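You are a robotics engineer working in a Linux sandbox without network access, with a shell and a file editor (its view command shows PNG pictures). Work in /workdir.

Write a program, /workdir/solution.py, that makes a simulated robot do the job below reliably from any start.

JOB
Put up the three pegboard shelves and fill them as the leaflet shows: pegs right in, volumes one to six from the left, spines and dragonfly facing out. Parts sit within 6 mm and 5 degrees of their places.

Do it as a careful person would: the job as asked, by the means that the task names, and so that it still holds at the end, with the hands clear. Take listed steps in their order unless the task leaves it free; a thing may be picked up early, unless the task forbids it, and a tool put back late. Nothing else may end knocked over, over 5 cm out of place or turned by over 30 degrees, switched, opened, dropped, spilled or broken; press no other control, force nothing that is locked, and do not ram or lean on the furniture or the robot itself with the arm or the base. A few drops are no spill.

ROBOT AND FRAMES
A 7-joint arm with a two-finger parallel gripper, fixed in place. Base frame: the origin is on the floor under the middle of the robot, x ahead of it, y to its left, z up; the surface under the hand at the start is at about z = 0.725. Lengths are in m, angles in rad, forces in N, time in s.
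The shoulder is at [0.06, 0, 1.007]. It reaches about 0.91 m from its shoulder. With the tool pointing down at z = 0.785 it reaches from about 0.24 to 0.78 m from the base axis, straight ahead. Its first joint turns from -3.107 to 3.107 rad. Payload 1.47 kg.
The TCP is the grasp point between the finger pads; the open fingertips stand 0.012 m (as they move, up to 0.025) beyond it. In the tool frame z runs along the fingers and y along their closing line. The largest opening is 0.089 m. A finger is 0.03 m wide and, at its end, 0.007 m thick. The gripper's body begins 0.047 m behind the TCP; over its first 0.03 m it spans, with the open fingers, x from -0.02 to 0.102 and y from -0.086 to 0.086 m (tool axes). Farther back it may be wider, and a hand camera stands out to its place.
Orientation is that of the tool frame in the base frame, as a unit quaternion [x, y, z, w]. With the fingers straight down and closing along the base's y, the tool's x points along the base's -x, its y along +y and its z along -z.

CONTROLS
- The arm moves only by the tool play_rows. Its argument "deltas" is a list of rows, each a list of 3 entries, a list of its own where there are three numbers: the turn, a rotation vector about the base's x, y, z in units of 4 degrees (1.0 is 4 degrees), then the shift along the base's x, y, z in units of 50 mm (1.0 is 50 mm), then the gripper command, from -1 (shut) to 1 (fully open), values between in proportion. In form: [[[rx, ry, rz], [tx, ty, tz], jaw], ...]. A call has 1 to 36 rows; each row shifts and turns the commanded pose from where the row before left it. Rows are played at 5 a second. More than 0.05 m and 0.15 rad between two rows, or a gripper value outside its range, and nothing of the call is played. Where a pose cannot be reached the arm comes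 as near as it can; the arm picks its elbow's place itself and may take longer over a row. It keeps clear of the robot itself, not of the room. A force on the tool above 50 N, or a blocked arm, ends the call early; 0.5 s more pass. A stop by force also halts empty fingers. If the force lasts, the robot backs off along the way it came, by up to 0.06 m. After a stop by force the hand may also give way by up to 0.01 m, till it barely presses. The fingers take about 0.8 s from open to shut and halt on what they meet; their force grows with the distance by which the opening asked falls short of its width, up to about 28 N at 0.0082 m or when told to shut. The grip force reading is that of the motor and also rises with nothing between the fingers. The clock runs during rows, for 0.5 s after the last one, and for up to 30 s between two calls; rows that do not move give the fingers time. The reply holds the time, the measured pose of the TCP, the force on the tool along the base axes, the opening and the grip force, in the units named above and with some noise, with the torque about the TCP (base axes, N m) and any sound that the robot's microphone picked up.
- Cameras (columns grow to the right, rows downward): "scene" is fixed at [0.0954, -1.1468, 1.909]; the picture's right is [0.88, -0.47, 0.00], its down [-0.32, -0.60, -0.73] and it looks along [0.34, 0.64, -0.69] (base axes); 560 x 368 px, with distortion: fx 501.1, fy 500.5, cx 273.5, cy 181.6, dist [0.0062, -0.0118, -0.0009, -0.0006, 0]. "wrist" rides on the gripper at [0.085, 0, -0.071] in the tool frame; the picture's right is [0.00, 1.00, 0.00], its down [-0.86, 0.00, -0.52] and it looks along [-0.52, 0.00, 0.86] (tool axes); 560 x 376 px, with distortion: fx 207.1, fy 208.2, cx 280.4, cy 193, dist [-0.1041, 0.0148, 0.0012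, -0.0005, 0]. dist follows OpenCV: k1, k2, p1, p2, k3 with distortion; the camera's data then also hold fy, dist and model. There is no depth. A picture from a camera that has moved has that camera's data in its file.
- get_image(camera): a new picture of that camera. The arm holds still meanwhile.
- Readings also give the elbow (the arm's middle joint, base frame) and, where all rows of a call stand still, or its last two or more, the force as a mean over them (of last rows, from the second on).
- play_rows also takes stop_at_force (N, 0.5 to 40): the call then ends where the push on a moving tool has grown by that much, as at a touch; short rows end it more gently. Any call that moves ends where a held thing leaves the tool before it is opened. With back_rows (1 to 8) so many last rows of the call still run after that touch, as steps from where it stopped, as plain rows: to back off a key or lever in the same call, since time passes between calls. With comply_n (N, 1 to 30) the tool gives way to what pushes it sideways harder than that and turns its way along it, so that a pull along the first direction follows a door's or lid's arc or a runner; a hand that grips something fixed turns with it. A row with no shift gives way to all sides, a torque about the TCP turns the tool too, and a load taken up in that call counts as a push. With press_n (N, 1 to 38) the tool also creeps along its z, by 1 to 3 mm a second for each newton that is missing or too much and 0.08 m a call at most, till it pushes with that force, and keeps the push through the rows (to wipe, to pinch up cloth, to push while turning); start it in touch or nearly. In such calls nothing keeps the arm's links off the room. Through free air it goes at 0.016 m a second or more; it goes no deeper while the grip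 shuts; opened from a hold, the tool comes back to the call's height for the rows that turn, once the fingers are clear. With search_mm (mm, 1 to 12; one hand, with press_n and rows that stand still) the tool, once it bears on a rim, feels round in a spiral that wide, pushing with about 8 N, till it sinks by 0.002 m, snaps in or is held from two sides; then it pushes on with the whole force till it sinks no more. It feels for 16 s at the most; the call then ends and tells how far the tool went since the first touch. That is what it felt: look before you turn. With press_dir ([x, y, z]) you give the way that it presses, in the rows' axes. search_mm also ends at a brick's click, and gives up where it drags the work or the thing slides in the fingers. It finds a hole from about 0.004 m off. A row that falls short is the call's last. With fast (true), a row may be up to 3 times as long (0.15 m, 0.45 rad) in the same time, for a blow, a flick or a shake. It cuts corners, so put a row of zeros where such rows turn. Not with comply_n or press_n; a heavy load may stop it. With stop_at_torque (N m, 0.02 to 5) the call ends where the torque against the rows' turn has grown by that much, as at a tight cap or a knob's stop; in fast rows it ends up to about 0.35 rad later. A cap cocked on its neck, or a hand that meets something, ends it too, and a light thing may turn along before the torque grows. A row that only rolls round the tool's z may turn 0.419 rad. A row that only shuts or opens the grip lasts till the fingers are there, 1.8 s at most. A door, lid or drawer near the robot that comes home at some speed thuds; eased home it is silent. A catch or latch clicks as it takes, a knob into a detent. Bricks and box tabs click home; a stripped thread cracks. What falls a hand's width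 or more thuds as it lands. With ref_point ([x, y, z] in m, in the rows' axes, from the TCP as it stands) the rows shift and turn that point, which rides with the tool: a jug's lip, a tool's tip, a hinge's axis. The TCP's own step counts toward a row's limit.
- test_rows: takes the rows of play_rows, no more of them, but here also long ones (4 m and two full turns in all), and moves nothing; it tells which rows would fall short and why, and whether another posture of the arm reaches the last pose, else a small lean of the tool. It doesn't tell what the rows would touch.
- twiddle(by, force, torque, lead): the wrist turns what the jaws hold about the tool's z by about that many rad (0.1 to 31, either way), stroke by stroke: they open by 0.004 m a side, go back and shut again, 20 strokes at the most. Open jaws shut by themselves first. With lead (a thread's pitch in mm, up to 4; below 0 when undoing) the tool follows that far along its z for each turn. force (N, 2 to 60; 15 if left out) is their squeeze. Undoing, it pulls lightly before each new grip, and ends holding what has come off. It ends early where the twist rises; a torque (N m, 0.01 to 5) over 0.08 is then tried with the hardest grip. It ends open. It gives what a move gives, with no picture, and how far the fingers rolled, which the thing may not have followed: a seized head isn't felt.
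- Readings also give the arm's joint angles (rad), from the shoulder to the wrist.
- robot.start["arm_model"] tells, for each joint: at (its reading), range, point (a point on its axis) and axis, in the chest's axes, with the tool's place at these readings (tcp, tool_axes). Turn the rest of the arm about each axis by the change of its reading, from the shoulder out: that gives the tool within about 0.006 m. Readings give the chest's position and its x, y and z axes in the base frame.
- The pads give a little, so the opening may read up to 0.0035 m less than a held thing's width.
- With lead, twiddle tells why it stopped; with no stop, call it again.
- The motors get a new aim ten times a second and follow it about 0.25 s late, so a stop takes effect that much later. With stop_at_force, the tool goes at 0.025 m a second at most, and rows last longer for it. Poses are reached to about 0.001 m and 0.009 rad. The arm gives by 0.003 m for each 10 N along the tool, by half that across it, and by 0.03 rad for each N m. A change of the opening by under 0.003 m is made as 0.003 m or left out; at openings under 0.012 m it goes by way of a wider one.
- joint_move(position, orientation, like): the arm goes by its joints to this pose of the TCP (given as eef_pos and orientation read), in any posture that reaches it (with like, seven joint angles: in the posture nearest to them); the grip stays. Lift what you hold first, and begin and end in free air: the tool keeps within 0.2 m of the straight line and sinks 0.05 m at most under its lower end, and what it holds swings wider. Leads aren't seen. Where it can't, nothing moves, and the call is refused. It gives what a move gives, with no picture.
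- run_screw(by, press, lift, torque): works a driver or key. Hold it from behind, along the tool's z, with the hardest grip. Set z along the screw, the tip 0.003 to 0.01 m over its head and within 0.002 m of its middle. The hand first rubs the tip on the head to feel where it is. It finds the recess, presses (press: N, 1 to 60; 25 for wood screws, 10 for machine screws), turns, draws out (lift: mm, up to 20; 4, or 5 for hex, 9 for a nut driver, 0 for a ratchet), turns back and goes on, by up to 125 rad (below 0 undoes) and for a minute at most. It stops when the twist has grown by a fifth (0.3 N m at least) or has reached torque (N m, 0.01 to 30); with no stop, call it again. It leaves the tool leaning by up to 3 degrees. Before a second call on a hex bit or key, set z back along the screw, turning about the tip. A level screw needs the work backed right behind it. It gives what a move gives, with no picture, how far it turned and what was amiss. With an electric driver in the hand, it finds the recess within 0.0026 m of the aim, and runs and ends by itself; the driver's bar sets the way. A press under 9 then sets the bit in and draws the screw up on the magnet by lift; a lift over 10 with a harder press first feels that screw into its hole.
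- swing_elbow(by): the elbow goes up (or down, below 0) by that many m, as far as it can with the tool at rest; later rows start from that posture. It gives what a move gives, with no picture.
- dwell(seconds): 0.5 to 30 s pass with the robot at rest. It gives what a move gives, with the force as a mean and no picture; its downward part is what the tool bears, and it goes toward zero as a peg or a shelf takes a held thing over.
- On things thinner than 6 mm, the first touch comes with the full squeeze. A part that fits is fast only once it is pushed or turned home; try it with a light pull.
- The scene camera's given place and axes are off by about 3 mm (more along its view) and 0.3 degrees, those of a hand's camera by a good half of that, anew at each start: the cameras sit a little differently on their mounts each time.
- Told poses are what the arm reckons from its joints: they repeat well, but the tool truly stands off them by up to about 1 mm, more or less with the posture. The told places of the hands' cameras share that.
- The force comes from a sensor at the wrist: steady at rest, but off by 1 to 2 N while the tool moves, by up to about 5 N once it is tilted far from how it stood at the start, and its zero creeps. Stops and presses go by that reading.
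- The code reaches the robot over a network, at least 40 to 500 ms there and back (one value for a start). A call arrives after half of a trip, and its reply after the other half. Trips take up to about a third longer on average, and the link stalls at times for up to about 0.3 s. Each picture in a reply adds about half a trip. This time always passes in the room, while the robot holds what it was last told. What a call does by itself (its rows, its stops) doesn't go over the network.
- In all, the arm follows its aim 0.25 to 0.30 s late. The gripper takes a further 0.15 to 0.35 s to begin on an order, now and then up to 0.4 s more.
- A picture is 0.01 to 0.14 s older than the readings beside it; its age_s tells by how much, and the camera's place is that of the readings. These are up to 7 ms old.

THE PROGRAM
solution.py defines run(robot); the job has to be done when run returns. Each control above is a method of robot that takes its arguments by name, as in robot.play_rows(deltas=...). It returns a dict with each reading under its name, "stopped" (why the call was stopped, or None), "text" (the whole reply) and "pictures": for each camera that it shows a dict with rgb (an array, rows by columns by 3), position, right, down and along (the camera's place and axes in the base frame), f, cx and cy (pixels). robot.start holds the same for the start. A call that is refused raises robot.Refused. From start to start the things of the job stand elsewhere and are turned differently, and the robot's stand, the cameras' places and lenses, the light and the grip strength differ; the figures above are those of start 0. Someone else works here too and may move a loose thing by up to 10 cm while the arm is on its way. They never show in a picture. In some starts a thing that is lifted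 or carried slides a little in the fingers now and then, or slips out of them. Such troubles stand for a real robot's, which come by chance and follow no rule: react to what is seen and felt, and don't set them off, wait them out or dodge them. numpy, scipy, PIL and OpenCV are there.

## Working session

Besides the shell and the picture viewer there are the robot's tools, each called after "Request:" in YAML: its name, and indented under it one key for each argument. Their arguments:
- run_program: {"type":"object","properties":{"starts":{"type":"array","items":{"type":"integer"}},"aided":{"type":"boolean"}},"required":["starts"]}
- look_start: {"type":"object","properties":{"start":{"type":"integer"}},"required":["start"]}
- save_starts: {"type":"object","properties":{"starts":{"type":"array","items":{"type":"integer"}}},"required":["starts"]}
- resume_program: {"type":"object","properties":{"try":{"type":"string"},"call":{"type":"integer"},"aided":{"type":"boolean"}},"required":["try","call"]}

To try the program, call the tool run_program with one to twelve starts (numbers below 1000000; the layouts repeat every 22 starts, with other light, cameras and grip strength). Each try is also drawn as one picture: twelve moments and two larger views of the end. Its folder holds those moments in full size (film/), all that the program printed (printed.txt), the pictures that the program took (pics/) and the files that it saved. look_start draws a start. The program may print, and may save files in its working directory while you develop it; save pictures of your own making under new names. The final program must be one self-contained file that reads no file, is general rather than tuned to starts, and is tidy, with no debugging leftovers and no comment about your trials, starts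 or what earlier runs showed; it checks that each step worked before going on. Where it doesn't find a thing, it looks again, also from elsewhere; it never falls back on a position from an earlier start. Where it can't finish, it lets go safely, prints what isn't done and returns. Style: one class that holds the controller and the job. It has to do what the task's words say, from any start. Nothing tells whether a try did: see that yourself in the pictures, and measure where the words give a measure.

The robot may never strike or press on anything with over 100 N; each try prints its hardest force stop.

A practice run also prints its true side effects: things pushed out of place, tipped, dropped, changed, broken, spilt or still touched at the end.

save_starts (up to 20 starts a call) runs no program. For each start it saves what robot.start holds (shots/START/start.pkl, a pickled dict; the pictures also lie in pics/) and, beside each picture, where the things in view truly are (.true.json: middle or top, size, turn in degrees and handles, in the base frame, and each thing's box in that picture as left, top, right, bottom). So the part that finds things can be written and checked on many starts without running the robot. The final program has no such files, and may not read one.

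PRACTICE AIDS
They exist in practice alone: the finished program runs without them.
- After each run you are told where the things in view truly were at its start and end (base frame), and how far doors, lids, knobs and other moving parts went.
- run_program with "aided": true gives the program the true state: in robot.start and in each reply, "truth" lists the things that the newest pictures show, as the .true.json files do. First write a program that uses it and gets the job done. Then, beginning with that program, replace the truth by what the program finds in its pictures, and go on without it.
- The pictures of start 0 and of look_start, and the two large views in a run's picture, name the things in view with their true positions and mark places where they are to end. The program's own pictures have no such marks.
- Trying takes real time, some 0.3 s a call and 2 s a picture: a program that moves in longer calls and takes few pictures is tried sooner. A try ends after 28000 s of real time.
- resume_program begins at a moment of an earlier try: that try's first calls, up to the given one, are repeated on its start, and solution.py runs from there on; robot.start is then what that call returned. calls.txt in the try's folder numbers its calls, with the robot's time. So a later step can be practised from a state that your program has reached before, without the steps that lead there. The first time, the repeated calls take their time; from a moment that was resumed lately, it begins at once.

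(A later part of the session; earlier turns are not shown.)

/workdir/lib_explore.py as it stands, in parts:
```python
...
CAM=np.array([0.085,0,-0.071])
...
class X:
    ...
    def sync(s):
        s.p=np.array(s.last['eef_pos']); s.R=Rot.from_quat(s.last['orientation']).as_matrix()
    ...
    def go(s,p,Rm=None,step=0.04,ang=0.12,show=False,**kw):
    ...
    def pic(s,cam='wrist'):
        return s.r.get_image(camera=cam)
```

```bash
cd /workdir; cat > kin.py <<'E'
import numpy as np, pickle
from scipy.spatial.transform import Rotation as Rot
class Arm:
    def __init__(s,start):
        m=start['arm_model']
        C=np.array(start['chest axes']).T; c=np.array(start['chest position'])
        s.at=np.array(m['at']); s.lim=np.array(m['range'])
        s.pt=np.array(m['point'])@C.T+c; s.ax=np.array(m['axis'])@C.T
        s.ax/=np.linalg.norm(s.ax,axis=1)[:,None]
        s.tcp=C@np.array(m['tcp'])+c; s.R=C@np.array(m['tool_axes']).T
    def fk(s,q):
        R=np.eye(3); t=np.zeros(3); P=[];A=[]
        for i in range(7):
            p=R@s.pt[i]+t; a=R@s.ax[i]; P.append(p);A.append(a)
            d=q[i]-s.at[i]
            K=np.array([[0,-a[2],a[1]],[a[2],0,-a[0]],[-a[1],a[0],0]])
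            Q=np.eye(3)+np.sin(d)*K+(1-np.cos(d))*K@K
            R=Q@R; t=Q@(t-p)+p
        return R@s.tcp+t,R@s.R,np.array(P),np.array(A)
    def ik(s,p,R,q0,pref=None,n=100,margin=0.03):
        q=np.array(q0,float)
        for it in range(n):
            x,Rx,P,A=s.fk(q)
            e=np.r_[p-x,0.3*Rot.from_matrix(R@Rx.T).as_rotvec()]
            J=np.vstack([np.cross(A,x-P).T,0.3*A.T])
            if np.linalg.norm(e)<2e-4 and (pref is None or it>25): return q,0.
            Ji=J.T@np.linalg.inv(J@J.T+1e-4*np.eye(6))
            dq=Ji@e
            if pref is not None and it<25: dq+=(np.eye(7)-Ji@J)@(np.array(pref)-q)*0.3
            m=np.abs(dq).max()
            if m>0.3: dq*=0.3/m
            q=np.clip(q+dq,s.lim[:,0]+margin,s.lim[:,1]-margin)
        return q,np.linalg.norm(e)
E
python3 - <<'E'
from kin import *
from lib_explore import R,CAM
np.set_printoptions(precision=3,suppress=True,linewidth=150)
a=Arm(pickle.load(open('shots/0/start.pkl','rb')))
print(a.fk(np.zeros(7)))
print(a.fk([1.293, -0.78, -1.257, 1.513, -0.787, 1.574, -3.06])[:2])
up=np.array([0.557,0,0.83])
rng=np.random.default_rng(0)
for (y,h,yaw,dist) in [(-0.5,0.14,-10,0.28),(-0.39,0.21,0,0.17),(-0.5,0.21,-8,0.17),(-0.63,0.21,-30,0.19),(-0.63,0.13,-30,0.19),(-0.5,0.13,-8,0.17),(-0.42,0.13,-8,0.19),(-0.43,0.07,-14,0.21),(-0.52,0.06,-10,0.17),(-0.64,0.06,-25,0.17)]:
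    tgt=np.array([0.722,y,0.725])+up*h
    Rm=R(80,yaw-10,180)
    al=Rm@np.array([-0.52,0,0.86]); p=tgt-al*dist-Rm@CAM
    q,e=a.ik(p,Rm,[-0.6,0.3,0,1.2,0,-0.3,0],pref=[-0.6,0.3,0,1.2,0,-0.3,0])
    print(p,q,round(e,3),a.fk(q)[2][4])
E
```

```text
(array([-0.041, -0.   ,  1.89 ]), array([[-1.,  0., -0.],
       [-0., -1.,  0.],
       [-0.,  0.,  1.]]), array([[ 0.06 , -0.   ,  1.007],
       [ 0.06 , -0.   ,  1.007],
       [ 0.06 , -0.   ,  1.3  ],
       [ 0.112, -0.   ,  1.3  ],
       [ 0.035, -0.   ,  1.643],
       [ 0.035, -0.   ,  1.643],
       [-0.041, -0.   ,  1.74 ]]), array([[ 0.,  0.,  1.],
       [-0.,  1.,  0.],
       [ 0., -0.,  1.],
       [-0.,  1.,  0.],
       [-0., -0.,  1.],
       [-0.,  1.,  0.],
       [-0.,  0.,  1.]]))
(array([ 0.5  , -0.301,  1.15 ]), array([[-0.952,  0.175,  0.252],
       [ 0.169,  0.984, -0.045],
       [-0.256, -0.001, -0.967]]))
[ 0.653 -0.446  0.93 ] [-0.893  0.903  0.079  1.671 -0.633 -0.88   0.276] 0.0 [ 0.405 -0.378  0.901]
[ 0.767 -0.377  0.916] [-0.793  1.132  0.191  1.27  -0.806 -0.702  0.378] 0.0 [ 0.51  -0.361  0.889]
[ 0.769 -0.477  0.916] [-1.075  1.445  0.872  0.999 -0.857 -0.318 -0.16 ] 0.0 [ 0.529 -0.387  0.885]
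[ 0.771 -0.573  0.929] [-0.642  1.506 -0.141  0.501  0.034 -0.254  0.117] 0.023 [ 0.559 -0.399  0.9  ]
[ 0.727 -0.573  0.863] [-0.726  1.592  0.037  0.544 -0.057 -0.39   0.011] 0.0 [ 0.53  -0.409  0.831]
[ 0.725 -0.477  0.849] [-0.87   1.384  0.127  0.971 -0.831 -0.696  0.458] 0.0 [ 0.472 -0.431  0.825]
[ 0.71  -0.393  0.863] [-0.74   1.098  0.081  1.543 -0.473 -0.91   0.157] 0.0 [ 0.463 -0.325  0.832]
[ 0.666 -0.388  0.826] [-0.689  1.1    0.032  1.713 -0.281 -1.071  0.063] 0.0 [ 0.43  -0.288  0.794]
[ 0.686 -0.495  0.791] [-0.884  1.493  0.047  0.947 -0.754 -0.798  0.425] 0.0 [ 0.436 -0.437  0.766]
[ 0.695 -0.598  0.791] [-0.911  1.935  1.811  0.46  -0.655 -0.162 -1.26 ] 0.0 [ 0.534 -0.397  0.811]
```

```bash
cd /workdir; cat > plan_leaf.py <<'E'
from kin import *
from lib_explore import R,CAM
np.set_printoptions(precision=3,suppress=True,linewidth=150)
a=Arm(pickle.load(open('shots/0/start.pkl','rb')))
up=np.array([0.557,0,0.83]); n=np.array([-0.83,0,0.557]); o=np.array([0.722,0,0.725])
rng=np.random.default_rng(0)
res=[]
pts=np.array([[0,.05,.025],[0,-.05,.025],[0.015,0,.025],[-0.015,0,.025],[-0.03,.086,-.047],[-0.03,-.086,-.047],[0.102,.02,-.047],[0.102,-.02,-.047],[-.06,0,-.15],[-.06,0,-.25],[-.12,0,-0.25]])
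for (y,h) in [(-0.39,0.21),(-0.52,0.21),(-0.65,0.21),(-0.65,0.13),(-0.52,0.13),(-0.39,0.13),(-0.39,0.05),(-0.52,0.05),(-0.65,0.05)]:
    tgt=o+[0,y,0]+up*h
    best=None
    for k in range(1500):
        Rm=R(rng.uniform(0,70),rng.uniform(-60,20),rng.uniform(40,130))
        al=Rm@np.array([-0.52,0,0.86]); d=rng.uniform(.11,.25)
        c=tgt-al*d+Rm@np.array([.86,0,.52])*0.02*0; p=c-Rm@CAM
        W=p+pts@Rm.T
        if ((W-o)@n).min()<0.022 or W[:,2].min()<0.76: continue
        if ((W[:,1]>-0.46)&(W[:,0]<0.70)&(W[:,2]<0.87)).any(): continue
        if ((W[:,1]>-0.30)&(W[:,0]>0.79)).any(): continue
        sc=d/np.sqrt(abs(al@n))
        if best and sc>best[0]: continue
        q,e=a.ik(p,Rm,[-0.6,0.6,0,1.0,0,0.8,-1.5],n=40,margin=0.1)
        if e>0: continue
        P=a.fk(q)[2]
        if P[4,2]<0.95 or q[3]<0.6: continue
        best=(sc,p,Rm,q,d,al@n)
    print(y,h,best[0],best[1],best[3],best[4:])
    res.append((best[1].round(4).tolist(),Rot.from_matrix(best[2]).as_quat().round(4).tolist(),best[3].round(3).tolist()))
open('tmp/leaf_poses.txt','w').write(repr(res))
E
time python3 plan_leaf.py
```

```text
-0.39 0.21 0.15356201786082732 [ 0.793 -0.398  0.922] [-0.871  1.031  0.575  1.13   0.428  0.283 -2.049] (0.14203301419123415, np.float64(-0.855482217975719))
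-0.52 0.21 0.17713005525678346 [ 0.78  -0.517  0.924] [-0.943  1.424  0.935  0.615  0.066  0.355 -2.761] (0.15630173363443464, np.float64(-0.7786514091659054))
-0.65 0.21 0.2970704190050627 [ 0.742 -0.57   0.949] [-0.902  1.261  0.511  0.69  -0.082  0.265 -2.629] (0.23344506870894388, np.float64(-0.617519378893157))
-0.65 0.13 0.24654773036269917 [ 0.7   -0.603  0.896] [-1.062  1.377  0.761  0.677  0.417  0.356 -2.283] (0.22122294466316694, np.float64(-0.8051157450101266))
-0.52 0.13 0.16567697797895403 [ 0.752 -0.521  0.862] [-0.841  1.284  0.406  0.735  0.214  0.393 -2.07 ] (0.14090194874687187, np.float64(-0.7232853537109696))
-0.39 0.13 0.17350177026451796 [ 0.754 -0.387  0.889] [-0.823  0.944  0.429  1.171 -0.024  0.526 -2.77 ] (0.16330055918948116, np.float64(-0.8858649588688706))
-0.39 0.05 0.29134728233211094 [ 0.728 -0.37   0.863] [-0.567  0.945  0.062  1.035  0.088  0.839 -1.415] (0.1977156883257862, np.float64(-0.46053253747680023))
-0.52 0.05 0.17689720490205862 [ 0.707 -0.523  0.81 ] [-0.901  1.308  0.368  0.712  0.301  0.645 -2.067] (0.15358558280707832, np.float64(-0.7538049040117321))
-0.65 0.05 0.2474551380395132 [ 0.684 -0.596  0.83 ] [-0.931  1.335  0.377  0.698 -0.104  0.397 -2.751] (0.20359805970228534, np.float64(-0.6769464549159713))
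real	0m13.126s
user	0m13.110s
sys	0m0.056s
```

```bash
cd /workdir; cat lib_explore.py > solution.py; echo "POSES=$(cat tmp/leaf_poses.txt)" >> solution.py; cat >> solution.py <<'E'
def run(robot):
    x=X(robot)
    n=np.array([-0.83,0,0.557])
    def jm(p,quat,like):
        try:
            x.last=robot.joint_move(position=list(map(float,p)),orientation=list(map(float,quat)),like=like); x.sync()
            print('jm',x.last['eef_pos'],x.last['joint angles'],x.last['stopped'],x.last['time_s']); return True
        except robot.Refused as e: print('refused',e); return False
    jm([0.45,-0.1,1.15],Rot.from_matrix(R(0,0,90)).as_quat(),[0,0,0,1.5,0,1.5,-1.57])
    print(x.last['text'])
    for p,quat,q in POSES:
        p=np.array(p)
        if not jm(p+n*0.12+[0,0.03,0.04],quat,q): continue
        x.pic()
        x.go(p,Rot.from_quat(quat).as_matrix())
        x.pic()
        x.go(p+n*0.12+[0,0.03,0.04])
    jm([0.45,-0.1,1.15],Rot.from_matrix(R(0,0,180)).as_quat(),[0,0,0,1.5,0,1.5,0])
E
```

```text
(no output)
```

Request:
run_program:
  starts: [2]

```text
start 2: the program ran to its end; ended at 84 s after 47 calls; force stops 0; side effects: none; picture: runs/005_start2/film.png
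truly, at the start (base frame, m): oak peg middle [0.55, 0.158, 0.746], turned -90.0 degrees; oak peg middle [0.55, 0.112, 0.746], turned -90.0 degrees; short walnut board middle [0.54, -0.175, 0.783], turned 0.0 degrees; oak peg middle [0.55, 0.062, 0.746], turned -90.0 degrees; oak peg middle [0.55, 0.012, 0.746], turned -90.0 degrees; long walnut board middle [0.66, -0.28, 0.783], turned -90.0 degrees; oak peg middle [0.55, -0.038, 0.746], turned -90.0 degrees; oak peg middle [0.55, -0.092, 0.746], turned -90.0 degrees; short walnut board middle [0.54, -0.245, 0.783], turned 0.0 degrees; blue pocket volume middle [0.694, 0.321, 0.79], turned -86.0 degrees; green pocket volume middle [0.65, 0.499, 0.79], turned -111.0 degrees; red pocket volume middle [0.616, 0.208, 0.79], turned -99.0 degrees; cream pocket volume middle [0.578, 0.336, 0.79], turned -90.0 degrees; teal pocket volume middle [0.616, 0.263, 0.79], turned -103.0 degrees; brown pocket volume middle [0.718, 0.397, 0.79], turned -110.0 degrees; small black bookend middle [0.495, 0.269, 0.765], turned 100.0 degrees
truly, at the end (base frame, m): oak peg middle [0.55, 0.158, 0.746], turned -90.0 degrees; oak peg middle [0.55, 0.112, 0.746], turned -90.0 degrees; short walnut board middle [0.54, -0.175, 0.783], turned 0.0 degrees; oak peg middle [0.55, 0.062, 0.746], turned -90.0 degrees; oak peg middle [0.55, 0.012, 0.746], turned -90.0 degrees; long walnut board middle [0.66, -0.28, 0.783], turned -90.0 degrees; oak peg middle [0.55, -0.038, 0.746], turned -90.0 degrees; oak peg middle [0.55, -0.092, 0.746], turned -90.0 degrees; short walnut board middle [0.54, -0.245, 0.783], turned 0.0 degrees; blue pocket volume middle [0.694, 0.321, 0.79], turned -86.0 degrees; green pocket volume middle [0.65, 0.499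, 0.79], turned -111.0 degrees; red pocket volume middle [0.616, 0.208, 0.79], turned -99.0 degrees; cream pocket volume middle [0.578, 0.336, 0.79], turned -90.0 degrees; teal pocket volume middle [0.616, 0.263, 0.79], turned -103.0 degrees; brown pocket volume middle [0.718, 0.397, 0.79], turned -110.0 degrees; small black bookend middle [0.495, 0.269, 0.765], turned 100.0 degrees
[0.6, 1.0, -2.1] 24.3
go [ 0.642 -0.54   1.055] -> [ 0.6424 -0.5401  1.0532] rot err 0.18 [-1.417, 0.822, 0.874, 1.421, -0.513, 0.168, -2.292] [0.5, 1.1, -2.4] 26.8
jm [0.6002, -0.5732, 1.0031] [-1.538, 0.916, 0.981, 1.442, 0.56, 0.213, -2.382] None 29.9
go [ 0.7   -0.603  0.896] -> [ 0.7002 -0.6032  0.8969] rot err 0.23 [-1.061, 1.382, 0.766, 0.668, 0.391, 0.36, -2.26] [0.7, 1.0, -2.1] 33.2
go [ 0.6   -0.573  1.003] -> [ 0.6011 -0.5723  1.0022] rot err 0.11 [-1.539, 0.92, 0.986, 1.445, 0.532, 0.204, -2.354] [1.1, 1.2, -2.4] 35.7
jm [0.6516, -0.4909, 0.9677] [-0.888, 0.649, 0.215, 1.463, 0.841, 0.361, -2.492] None 38.5
go [ 0.752 -0.521  0.862] -> [ 0.7526 -0.5216  0.8677] rot err 0.39 [-0.716, 1.267, 0.091, 0.682, 0.649, 0.461, -2.224] [0.6, 0.5, 0.1] 41.1
go [ 0.652 -0.491  0.969] -> [ 0.6527 -0.4901  0.9646] rot err 0.43 [-0.904, 0.656, 0.243, 1.466, 0.81, 0.344, -2.471] [0.5, 0.8, -1.7] 44.5
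jm [0.6546, -0.3565, 0.9959] [-1.25, 0.524, 0.78, 1.67, -0.073, 0.525, -2.723] None 46.7
go [ 0.754 -0.387  0.889] -> [ 0.7535 -0.3876  0.8887] rot err 0.68 [-0.909, 0.99, 0.578, 1.154, -0.227, 0.55, -2.658] [0.7, 0.5, -1.3] 49.3
go [ 0.654 -0.357  0.996] -> [ 0.654  -0.3574  0.9953] rot err 0.51 [-1.264, 0.531, 0.796, 1.669, -0.077, 0.531, -2.717] [0.2, 0.3, -1.7] 51.8
jm [0.6288, -0.3401, 0.9699] [-0.267, 0.454, -0.38, 1.566, 0.394, 0.859, -1.63] None 54.3
go [ 0.728 -0.37   0.863] -> [ 0.729  -0.3703  0.8639] rot err 0.38 [-0.375, 0.97, -0.291, 1.009, 0.445, 0.894, -1.559] [0.2, 0.3, -0.6] 57.6
go [ 0.629 -0.34   0.97 ] -> [ 0.6288 -0.3405  0.97  ] rot err 0.0 [-0.29, 0.454, -0.351, 1.559, 0.372, 0.862, -1.607] [0.2, 0.1, -0.6] 60.9
jm [0.6079, -0.4931, 0.9168] [-0.792, 0.675, -0.049, 1.438, 0.925, 0.675, -2.442] None 63.0
go [ 0.707 -0.523  0.81 ] -> [ 0.7063 -0.5228  0.8116] rot err 0.29 [-0.745, 1.299, -0.063, 0.663, 0.803, 0.745, -2.208] [0.5, 0.4, -1.2] 66.3
go [ 0.607 -0.493  0.917] -> [ 0.606  -0.4926  0.9141] rot err 0.15 [-0.794, 0.675, -0.052, 1.443, 0.93, 0.681, -2.449] [0.5, 0.7, -2.3] 68.8
jm [0.5839, -0.5666, 0.9368] [-1.491, 0.913, 0.848, 1.45, -0.723, 0.326, -2.358] None 72.7
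go [ 0.684 -0.596  0.83 ] -> [ 0.6833 -0.5972  0.8304] rot err 0.15 [-1.047, 1.428, 0.763, 0.648, -0.681, 0.469, -2.534] [0.3, 0.7, -1.6] 76.1
go [ 0.584 -0.566  0.937] -> [ 0.5845 -0.5655  0.9368] rot err 0.49 [-1.487, 0.908, 0.843, 1.454, -0.709, 0.323, -2.377] [0.3, 0.8, -1.7] 79.6
jm [0.45, -0.1001, 1.1506] [-0.202, -0.22, -0.042, 1.745, -0.007, 1.613, -0.243] None 83.3
```

```bash
cd /workdir; cat > viz.py <<'E'
import cv2, json, numpy as np, glob
def load(path):
    j=json.load(open(path.replace('.png','.json')))
    p={k:(np.array(v,float) if isinstance(v,list) else v) for k,v in j.items()}
    p['rgb']=cv2.imread(path)[:,:,::-1].copy()
    return p
def proj(p,X):
    d=X-p['position']; z=d@p['along']; x=d@p['right']/z; y=d@p['down']/z
    k1,k2,p1,p2,k3=p['dist']; r2=x*x+y*y; g=1+r2*(k1+r2*(k2+r2*k3))
    xd=x*g+2*p1*x*y+p2*(r2+2*x*x); yd=y*g+p1*(r2+2*y*y)+2*p2*x*y
    u=p['f']*xd+p['cx']; v=p['fy']*yd+p['cy']
    bad=(z<=0.005)|(r2>5)
    return np.stack([np.where(bad,-1e4,u),np.where(bad,-1e4,v)],-1)
def ray(p,u,v):
    K=np.array([[p['f'],0,p['cx']],[0,p['fy'],p['cy']],[0,0,1]])
    x,y=cv2.undistortPointsIter(np.array([[[u,v]]],float),K,np.array(p['dist']),None,None,(3,50,1e-9))[0,0]
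    r=p['right']*x+p['down']*y+p['along']
    return r/np.linalg.norm(r)
def rect(p,o,a,b,w,h,res,interp=cv2.INTER_CUBIC):
    U,V=np.meshgrid(np.arange(int(w/res))*res,np.arange(int(h/res))*res)
    X=np.array(o)+U[...,None]*np.array(a)+V[...,None]*np.array(b)
    uv=proj(p,X).astype(np.float32)
    return cv2.remap(p['rgb'],uv[...,0],uv[...,1],interp)
def save(n,im): cv2.imwrite(n,im[:,:,::-1] if im.ndim==3 else im)
def grid(ims,c):
    ims=list(ims)
    while len(ims)%c: ims.append(np.zeros_like(ims[0]))
    return np.vstack([np.hstack(ims[i:i+c]) for i in range(0,len(ims),c)])
E
python3 - <<'E'
from viz import *
fs=sorted(glob.glob('runs/005_start2/pics/*wrist.png'))[1:]
save('tmp/a.png',grid([load(f)['rgb'] for f in fs[1::2]],3))
print(fs)
E
```

```text
['runs/005_start2/pics/004_wrist.png', 'runs/005_start2/pics/006_wrist.png', 'runs/005_start2/pics/010_wrist.png', 'runs/005_start2/pics/012_wrist.png', 'runs/005_start2/pics/016_wrist.png', 'runs/005_start2/pics/019_wrist.png', 'runs/005_start2/pics/023_wrist.png', 'runs/005_start2/pics/025_wrist.png', 'runs/005_start2/pics/029_wrist.png', 'runs/005_start2/pics/032_wrist.png', 'runs/005_start2/pics/036_wrist.png', 'runs/005_start2/pics/038_wrist.png', 'runs/005_start2/pics/042_wrist.png', 'runs/005_start2/pics/045_wrist.png', 'runs/005_start2/pics/049_wrist.png', 'runs/005_start2/pics/051_wrist.png', 'runs/005_start2/pics/055_wrist.png', 'runs/005_start2/pics/058_wrist.png']
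```

View /workdir/tmp/a.png

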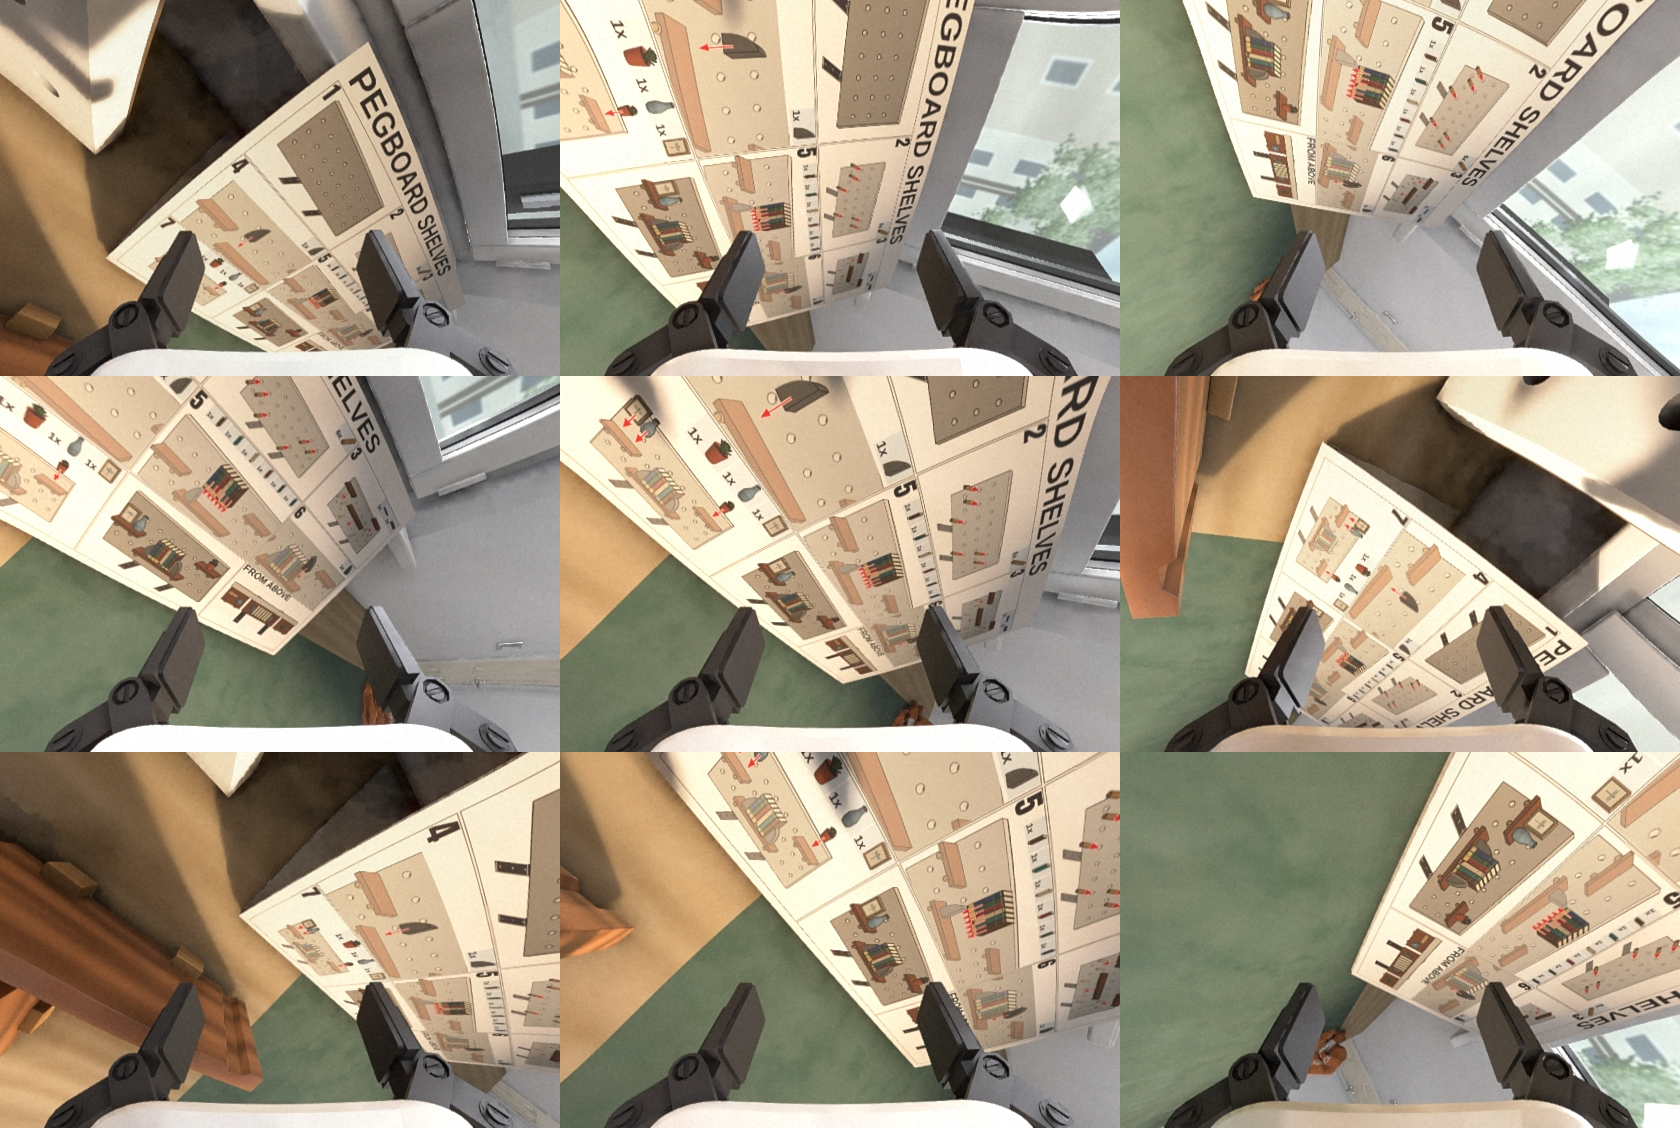

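```bash
cd /workdir; cat >> viz.py <<'E'
def tri(obs):
    A=np.zeros((3,3));b=np.zeros(3)
    for p,u,v in obs:
        r=ray(p,u,v); M=np.eye(3)-np.outer(r,r); A+=M; b+=M@p['position']
    X=np.linalg.solve(A,b)
    return X,[np.round(proj(p,X)-[u,v],1).tolist() for p,u,v in obs]
E
python3 - <<'E'
from viz import *
fs=sorted(glob.glob('runs/005_start2/pics/*wrist.png'))[1:]
P=[load(f) for f in fs[1::2]]
bl,e=tri([(P[0],107,258),(P[5],1323-1120,442-376),(P[6],240,916-752)]);print(bl,e)
tl,e=tri([(P[0],368,42),(P[5],1587-1120,643-376)]);print(tl,e)
br,e=tri([(P[2],1253-1120,197),(P[3],275,656-376),(P[4],843-560,684-376),(P[7],918-560,1067-752),(P[8],1352-1120,973-752)]);print(br,e)
a=(br-bl); W=np.linalg.norm(a); a/=W; b=bl-tl; H=np.linalg.norm(b); b/=H; print(a,b,W,H)
ims=[rect(p,tl,a,b,W,H,0.0005) for p in P]
save('tmp/a.png',grid([ims[i] for i in (1,2,3,4,7,8)],2))
E
```

```text
[ 0.74237123 -0.35082688  0.73226191] [[-0.1, -0.7], [-0.5, 0.8], [-0.4, 0.1]]
[ 0.9354073  -0.35197241  0.96154433] [[0.1, 0.2], [0.1, -0.1]]
[ 0.73798849 -0.76952363  0.73404745] [[1.4, 0.1], [-0.4, -1.1], [0.4, -0.3], [-2.5, 0.6], [-0.2, 1.6]]
[-0.01046691 -0.99993613  0.00426424] [-0.64404542  0.00382197 -0.7649777 ] 0.4187234945493703 0.2997243113977329
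```

View /workdir/tmp/a.png

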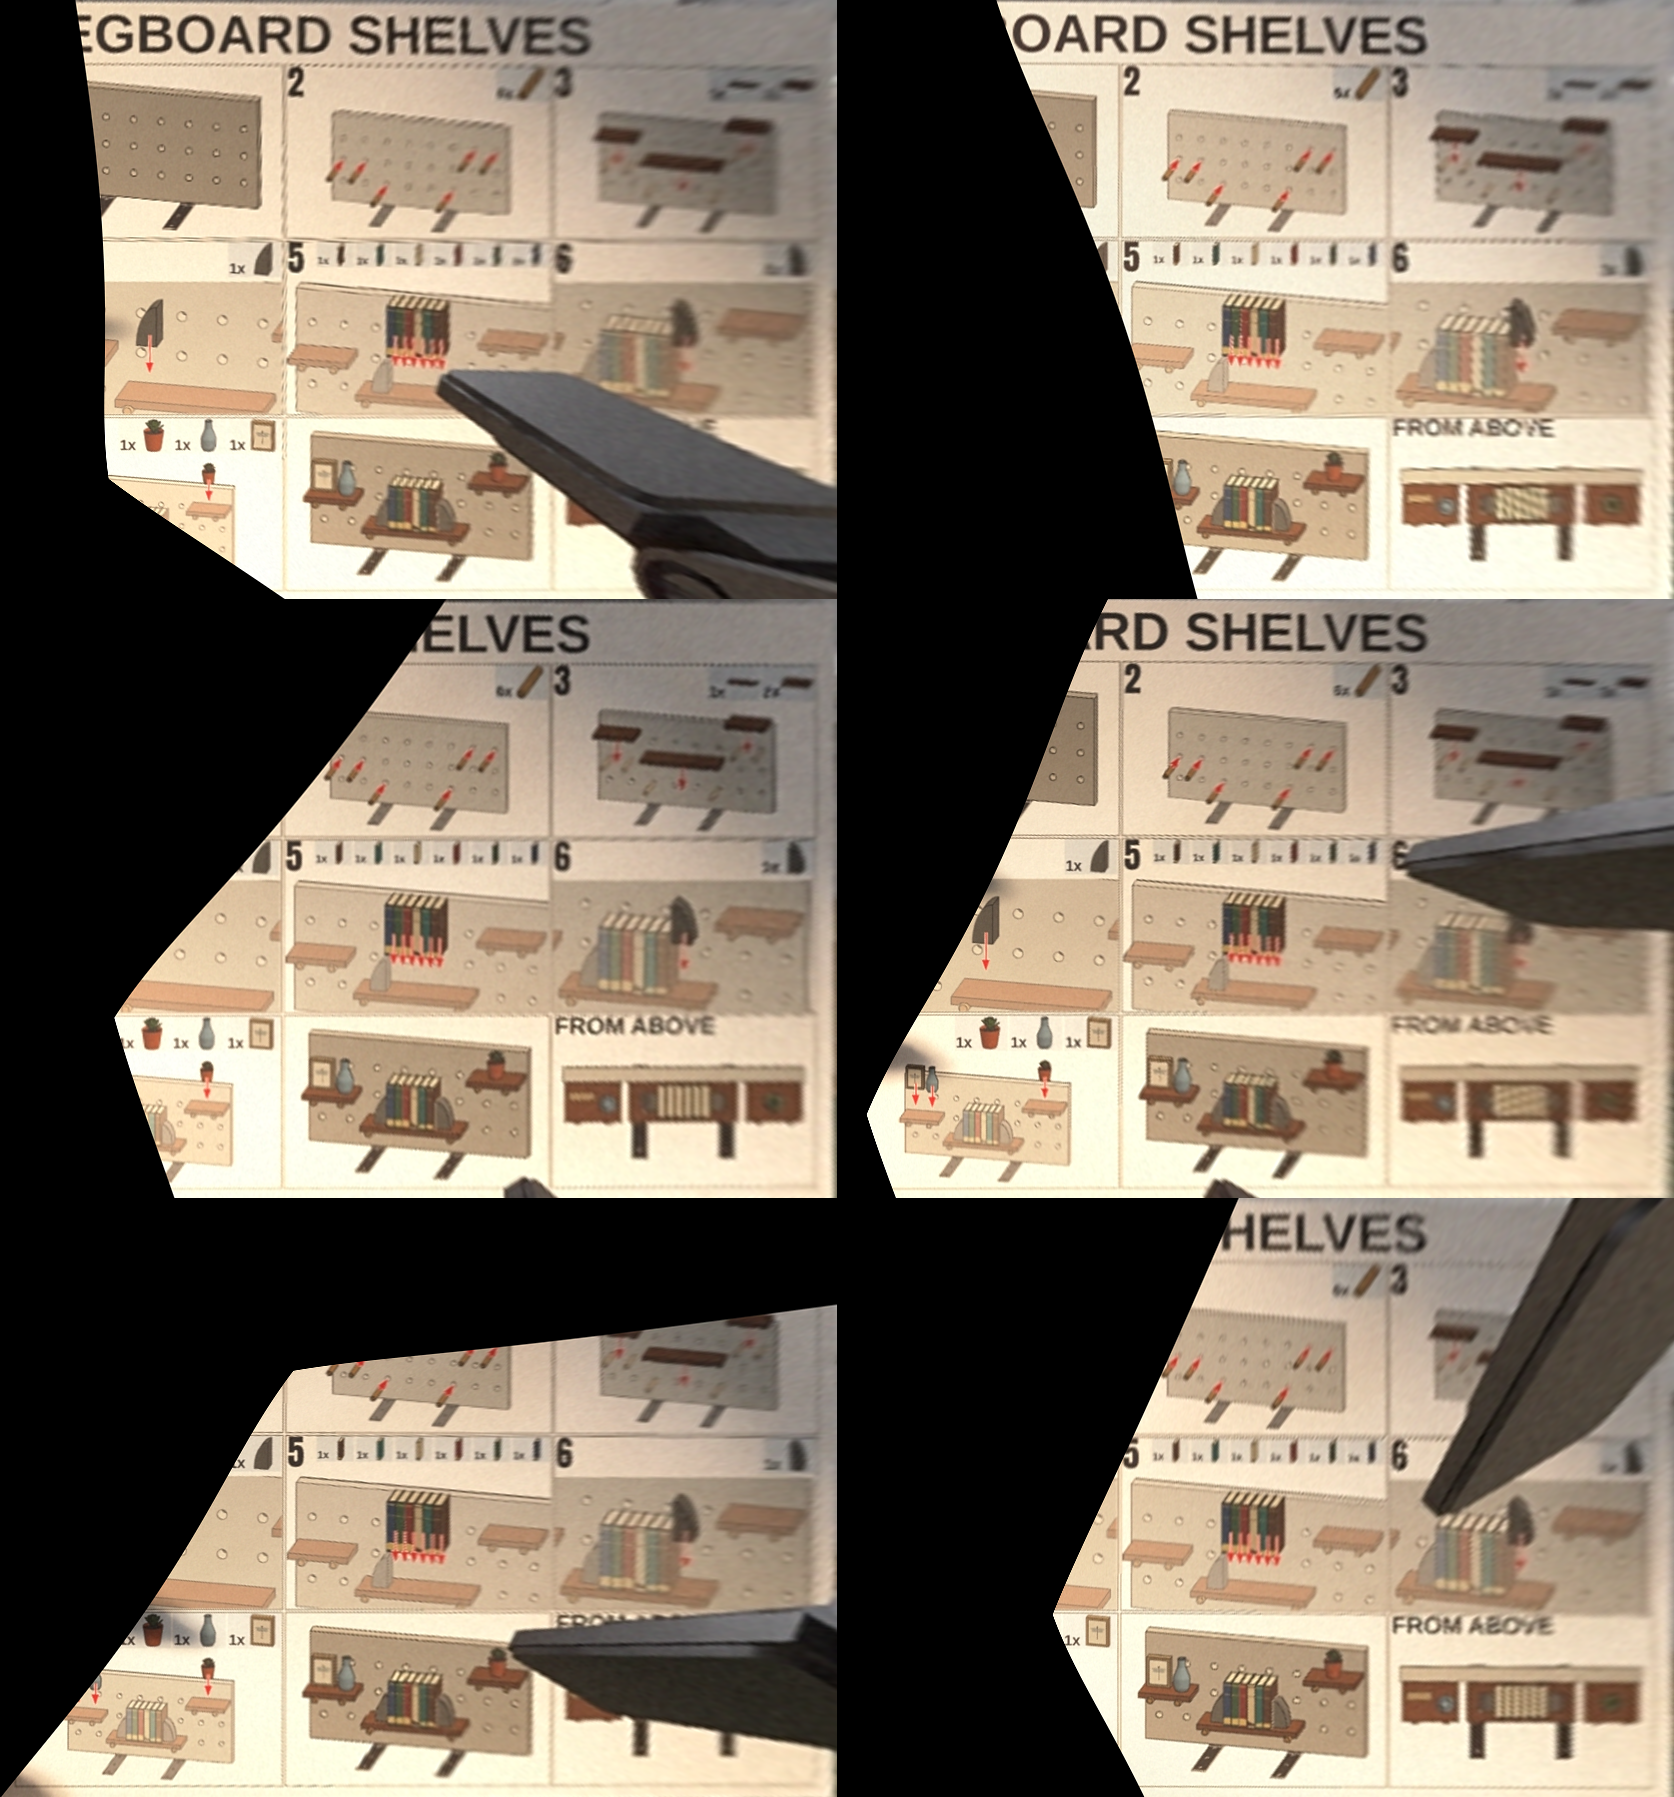

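View /workdir/runs/005_start2/film.png

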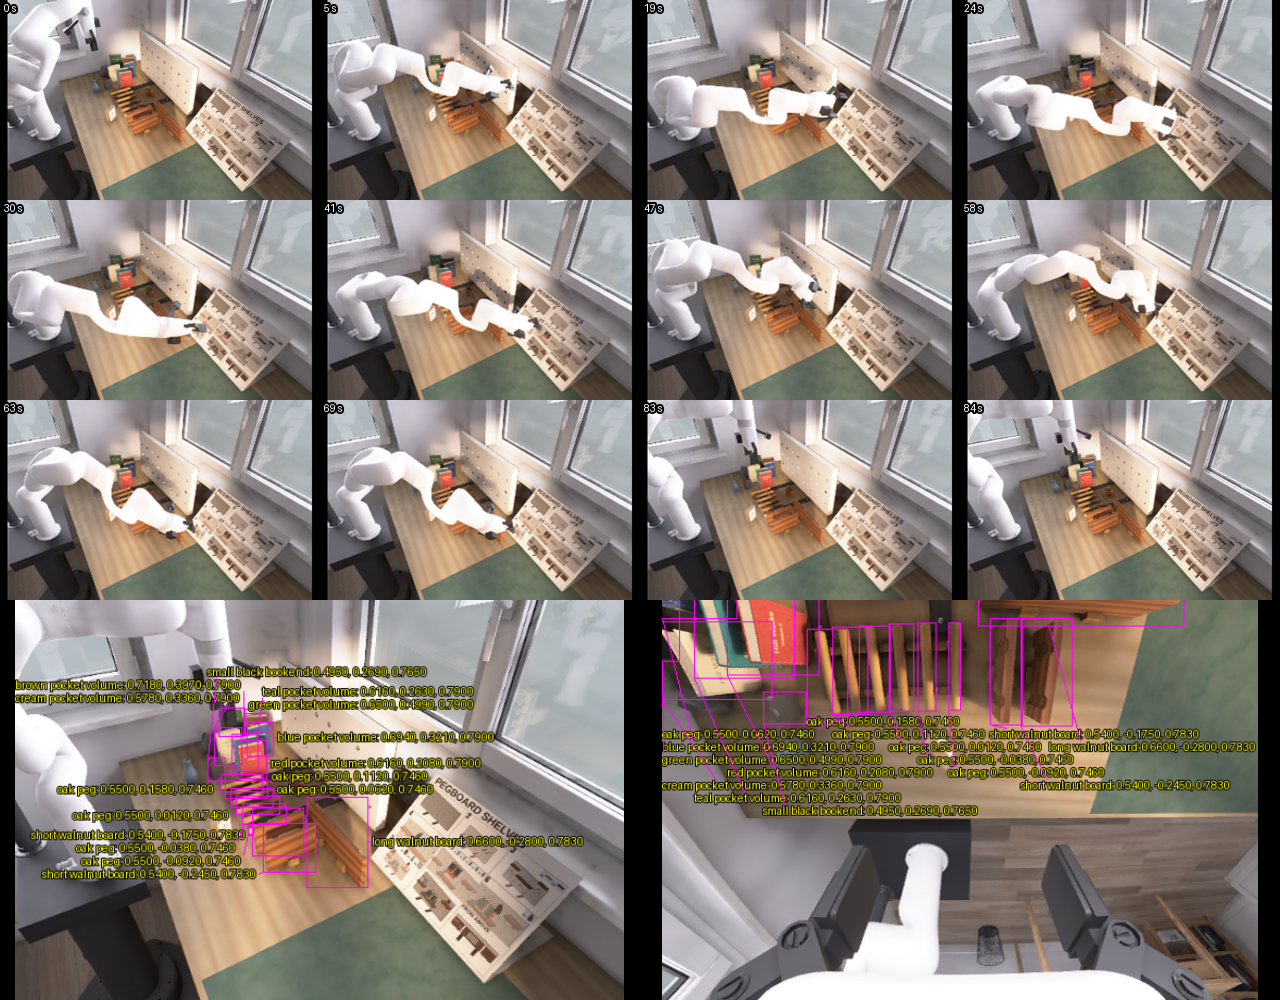

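```bash
cd /workdir; python3 - <<'E'
from viz import *
ims=[]
for s in range(22):
    p=load(f'shots/{s}/pics/000_scene.png')
    t=json.load(open(f'shots/{s}/pics/000_scene.true.json'))['things']
    dy=[x for x in t if x['name'].startswith('long')][0]['centre'][1]+0.28
    im=rect(p,np.array([0.9354,-0.352+dy,0.9615]),[0,-1,0],[-0.643,0,-0.766],0.42,0.30,0.001).astype(float)
    im=np.clip(im/np.percentile(im.reshape(-1,3),85,axis=0)*220,0,255).astype(np.uint8)
    cv2.putText(im,str(s),(3,20),0,.7,(255,0,0),2); ims.append(im)
save('tmp/a.png',grid(ims,4))
E
```

```text
(no output)
```

View /workdir/tmp/a.png

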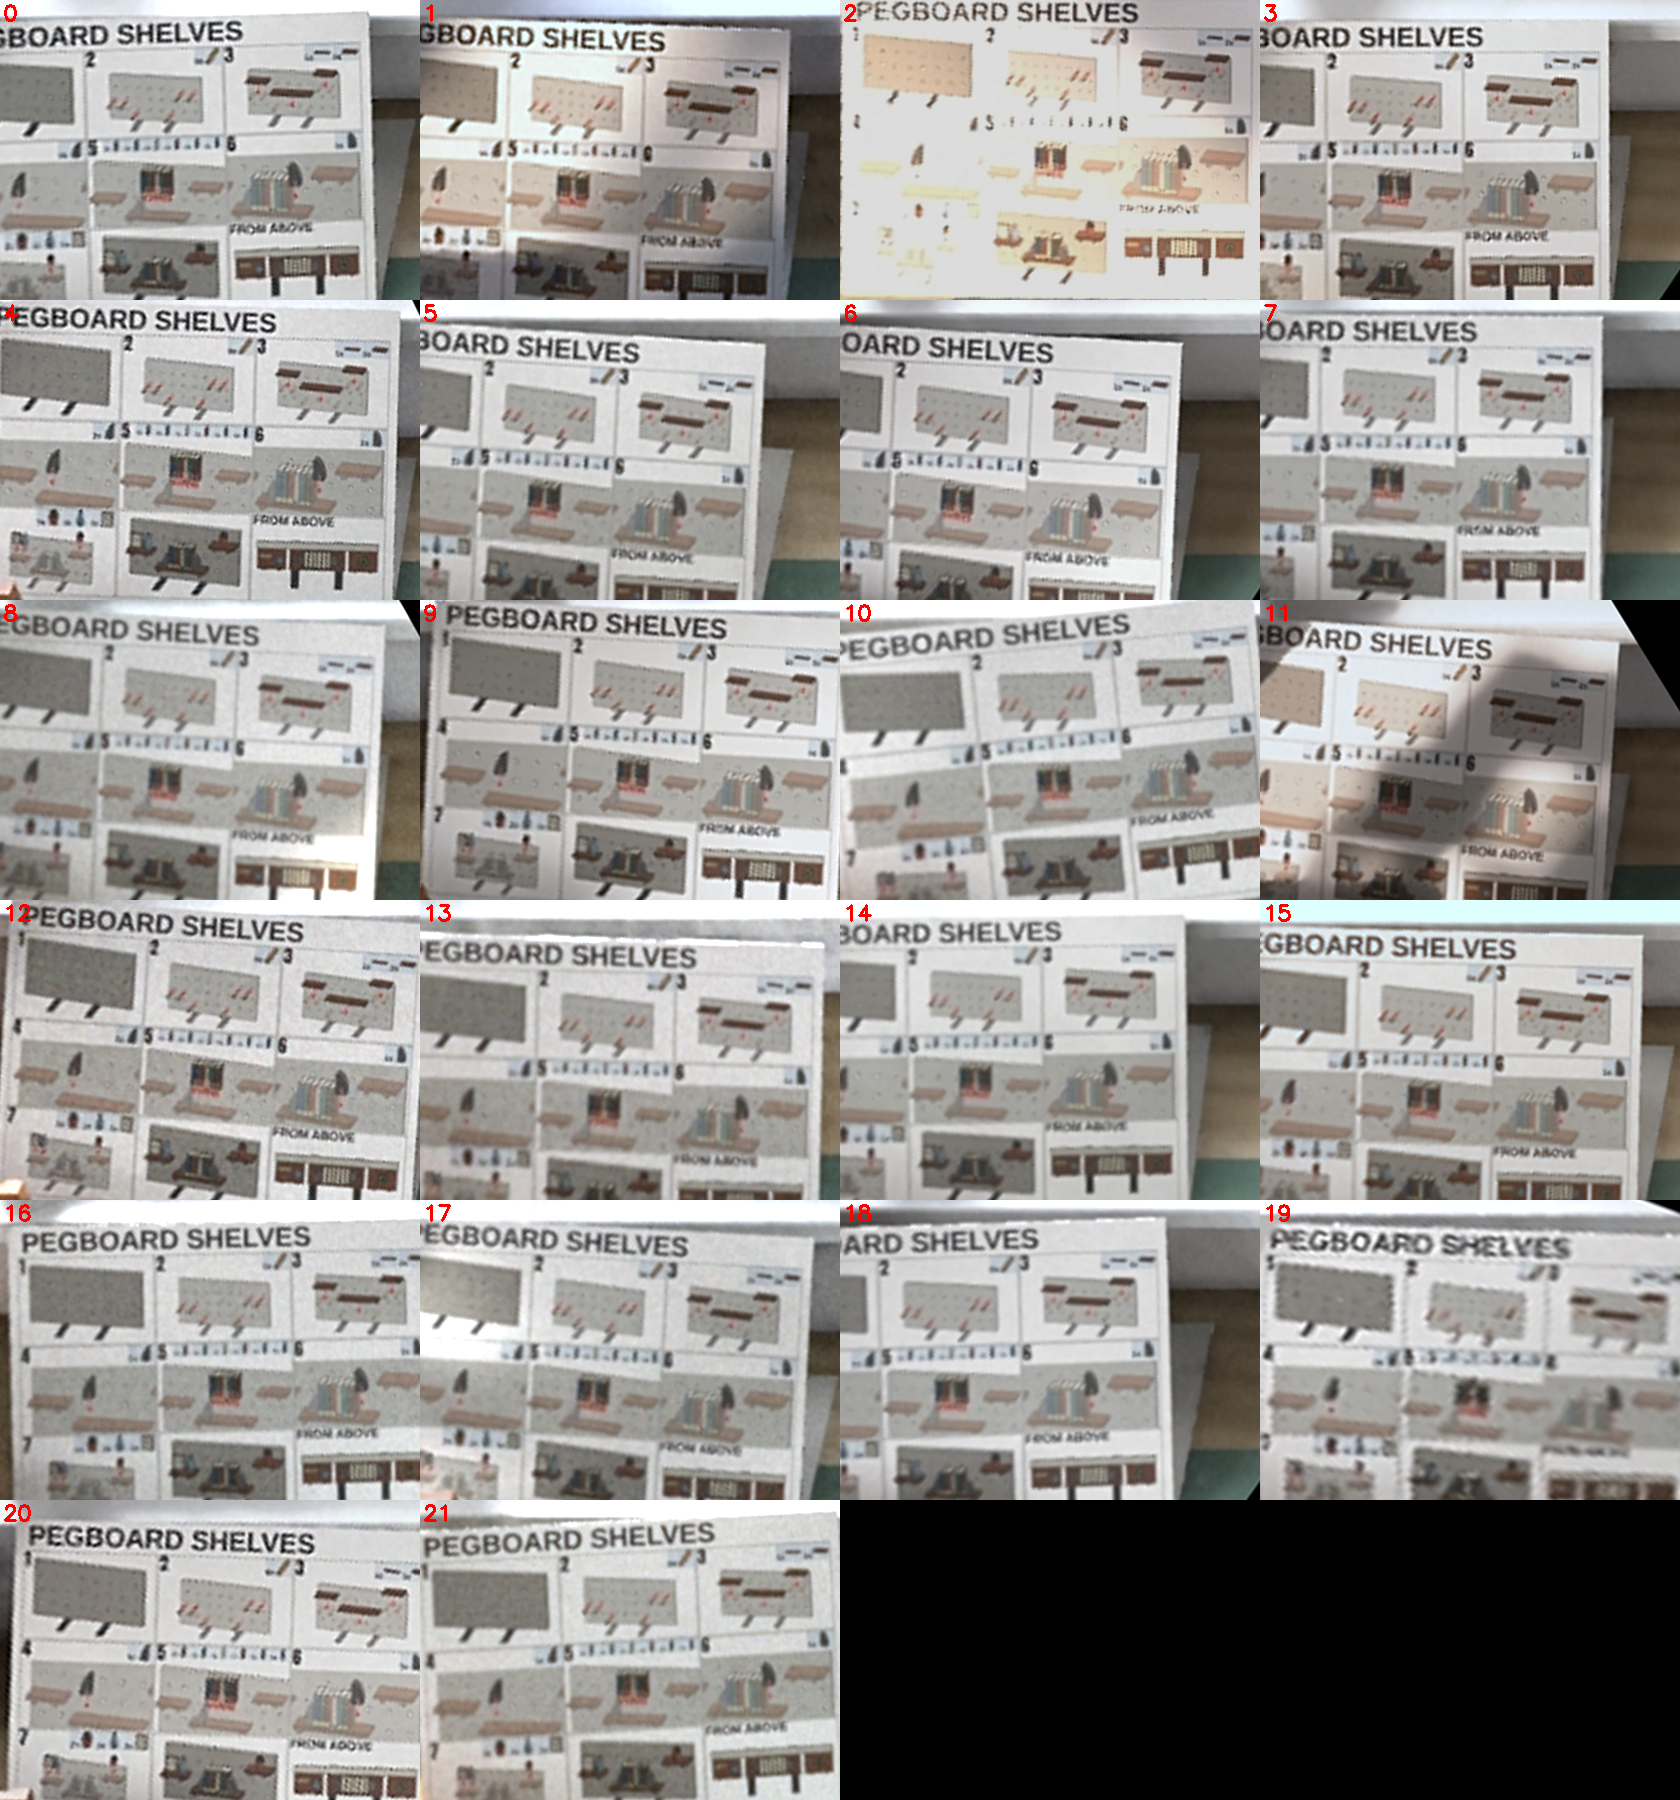

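Request:
save_starts:
  starts: [29,51,73,95,117,139]

```text
shots/29: start.pkl, pics/000_scene.true.json, pics/000_wrist.true.json
shots/51: start.pkl, pics/000_scene.true.json, pics/000_wrist.true.json
shots/73: start.pkl, pics/000_scene.true.json, pics/000_wrist.true.json
shots/95: start.pkl, pics/000_scene.true.json, pics/000_wrist.true.json
shots/117: start.pkl, pics/000_scene.true.json, pics/000_wrist.true.json
shots/139: start.pkl, pics/000_scene.true.json, pics/000_wrist.true.json
```

```bash
cd /workdir; python3 - <<'E'
from viz import *
ims=[]
for s in (29,51,73,95,117,139):
    p=load(f'shots/{s}/pics/000_wrist.png'); ims.append(p['rgb'])
save('tmp/a.png',grid(ims,3))
# template and leaflet pose
from scipy.optimize import minimize
p=load('shots/4/pics/000_scene.png')
fs=sorted(glob.glob('runs/005_start2/pics/*wrist.png'))[1:]
P=[load(f) for f in fs[1::2]]
def plane(x,y,yaw):
    c,s=np.cos(yaw),np.sin(yaw); R=np.array([[c,-s,0],[s,c,0],[0,0,1]])
    a=R@[0,-1,0]; b=R@[-0.643,0,-0.766]
    return np.array([x,y,0.7325])-0.3*b,a,b
T=rect(P[3],*plane(0.7424,-0.3508,-0.0105),0.42,0.3,0.001).astype(np.float32).mean(2)
def hp(a): return cv2.GaussianBlur(a,(0,0),2)-cv2.GaussianBlur(a,(0,0),8)
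T=hp(T)[60:280,150:410]
for s in (7,29,51,73):
    p=load(f'shots/{s}/pics/000_scene.png')
    def f(v):
        I=hp(rect(p,*plane(*v),0.42,0.3,0.001,cv2.INTER_LINEAR).astype(np.float32).mean(2))[60:280,150:410]
        return -np.corrcoef(I.ravel(),T.ravel())[0,1]
    c=min([(f((x,y,0)),x,y) for x in np.arange(.68,.77,.008) for y in np.arange(-.36,-.25,.008)])
    r=minimize(f,[c[1],c[2],0],method='Nelder-Mead',options=dict(initial_simplex=np.array([c[1],c[2],0])+np.vstack([np.zeros(3),np.diag([.004,.004,.03])])))
    print(s,r.x,r.fun)
E
```

```text
7 [ 0.72651607 -0.27431159 -0.01145706] -0.9274800980038537
29 [ 0.72627704 -0.28474938 -0.01173152] -0.9379783828473308
51 [ 0.72839505 -0.27956098 -0.0085354 ] -0.9340631156718104
73 [ 0.71896827 -0.27495356 -0.01639403] -0.9365216883798109
```

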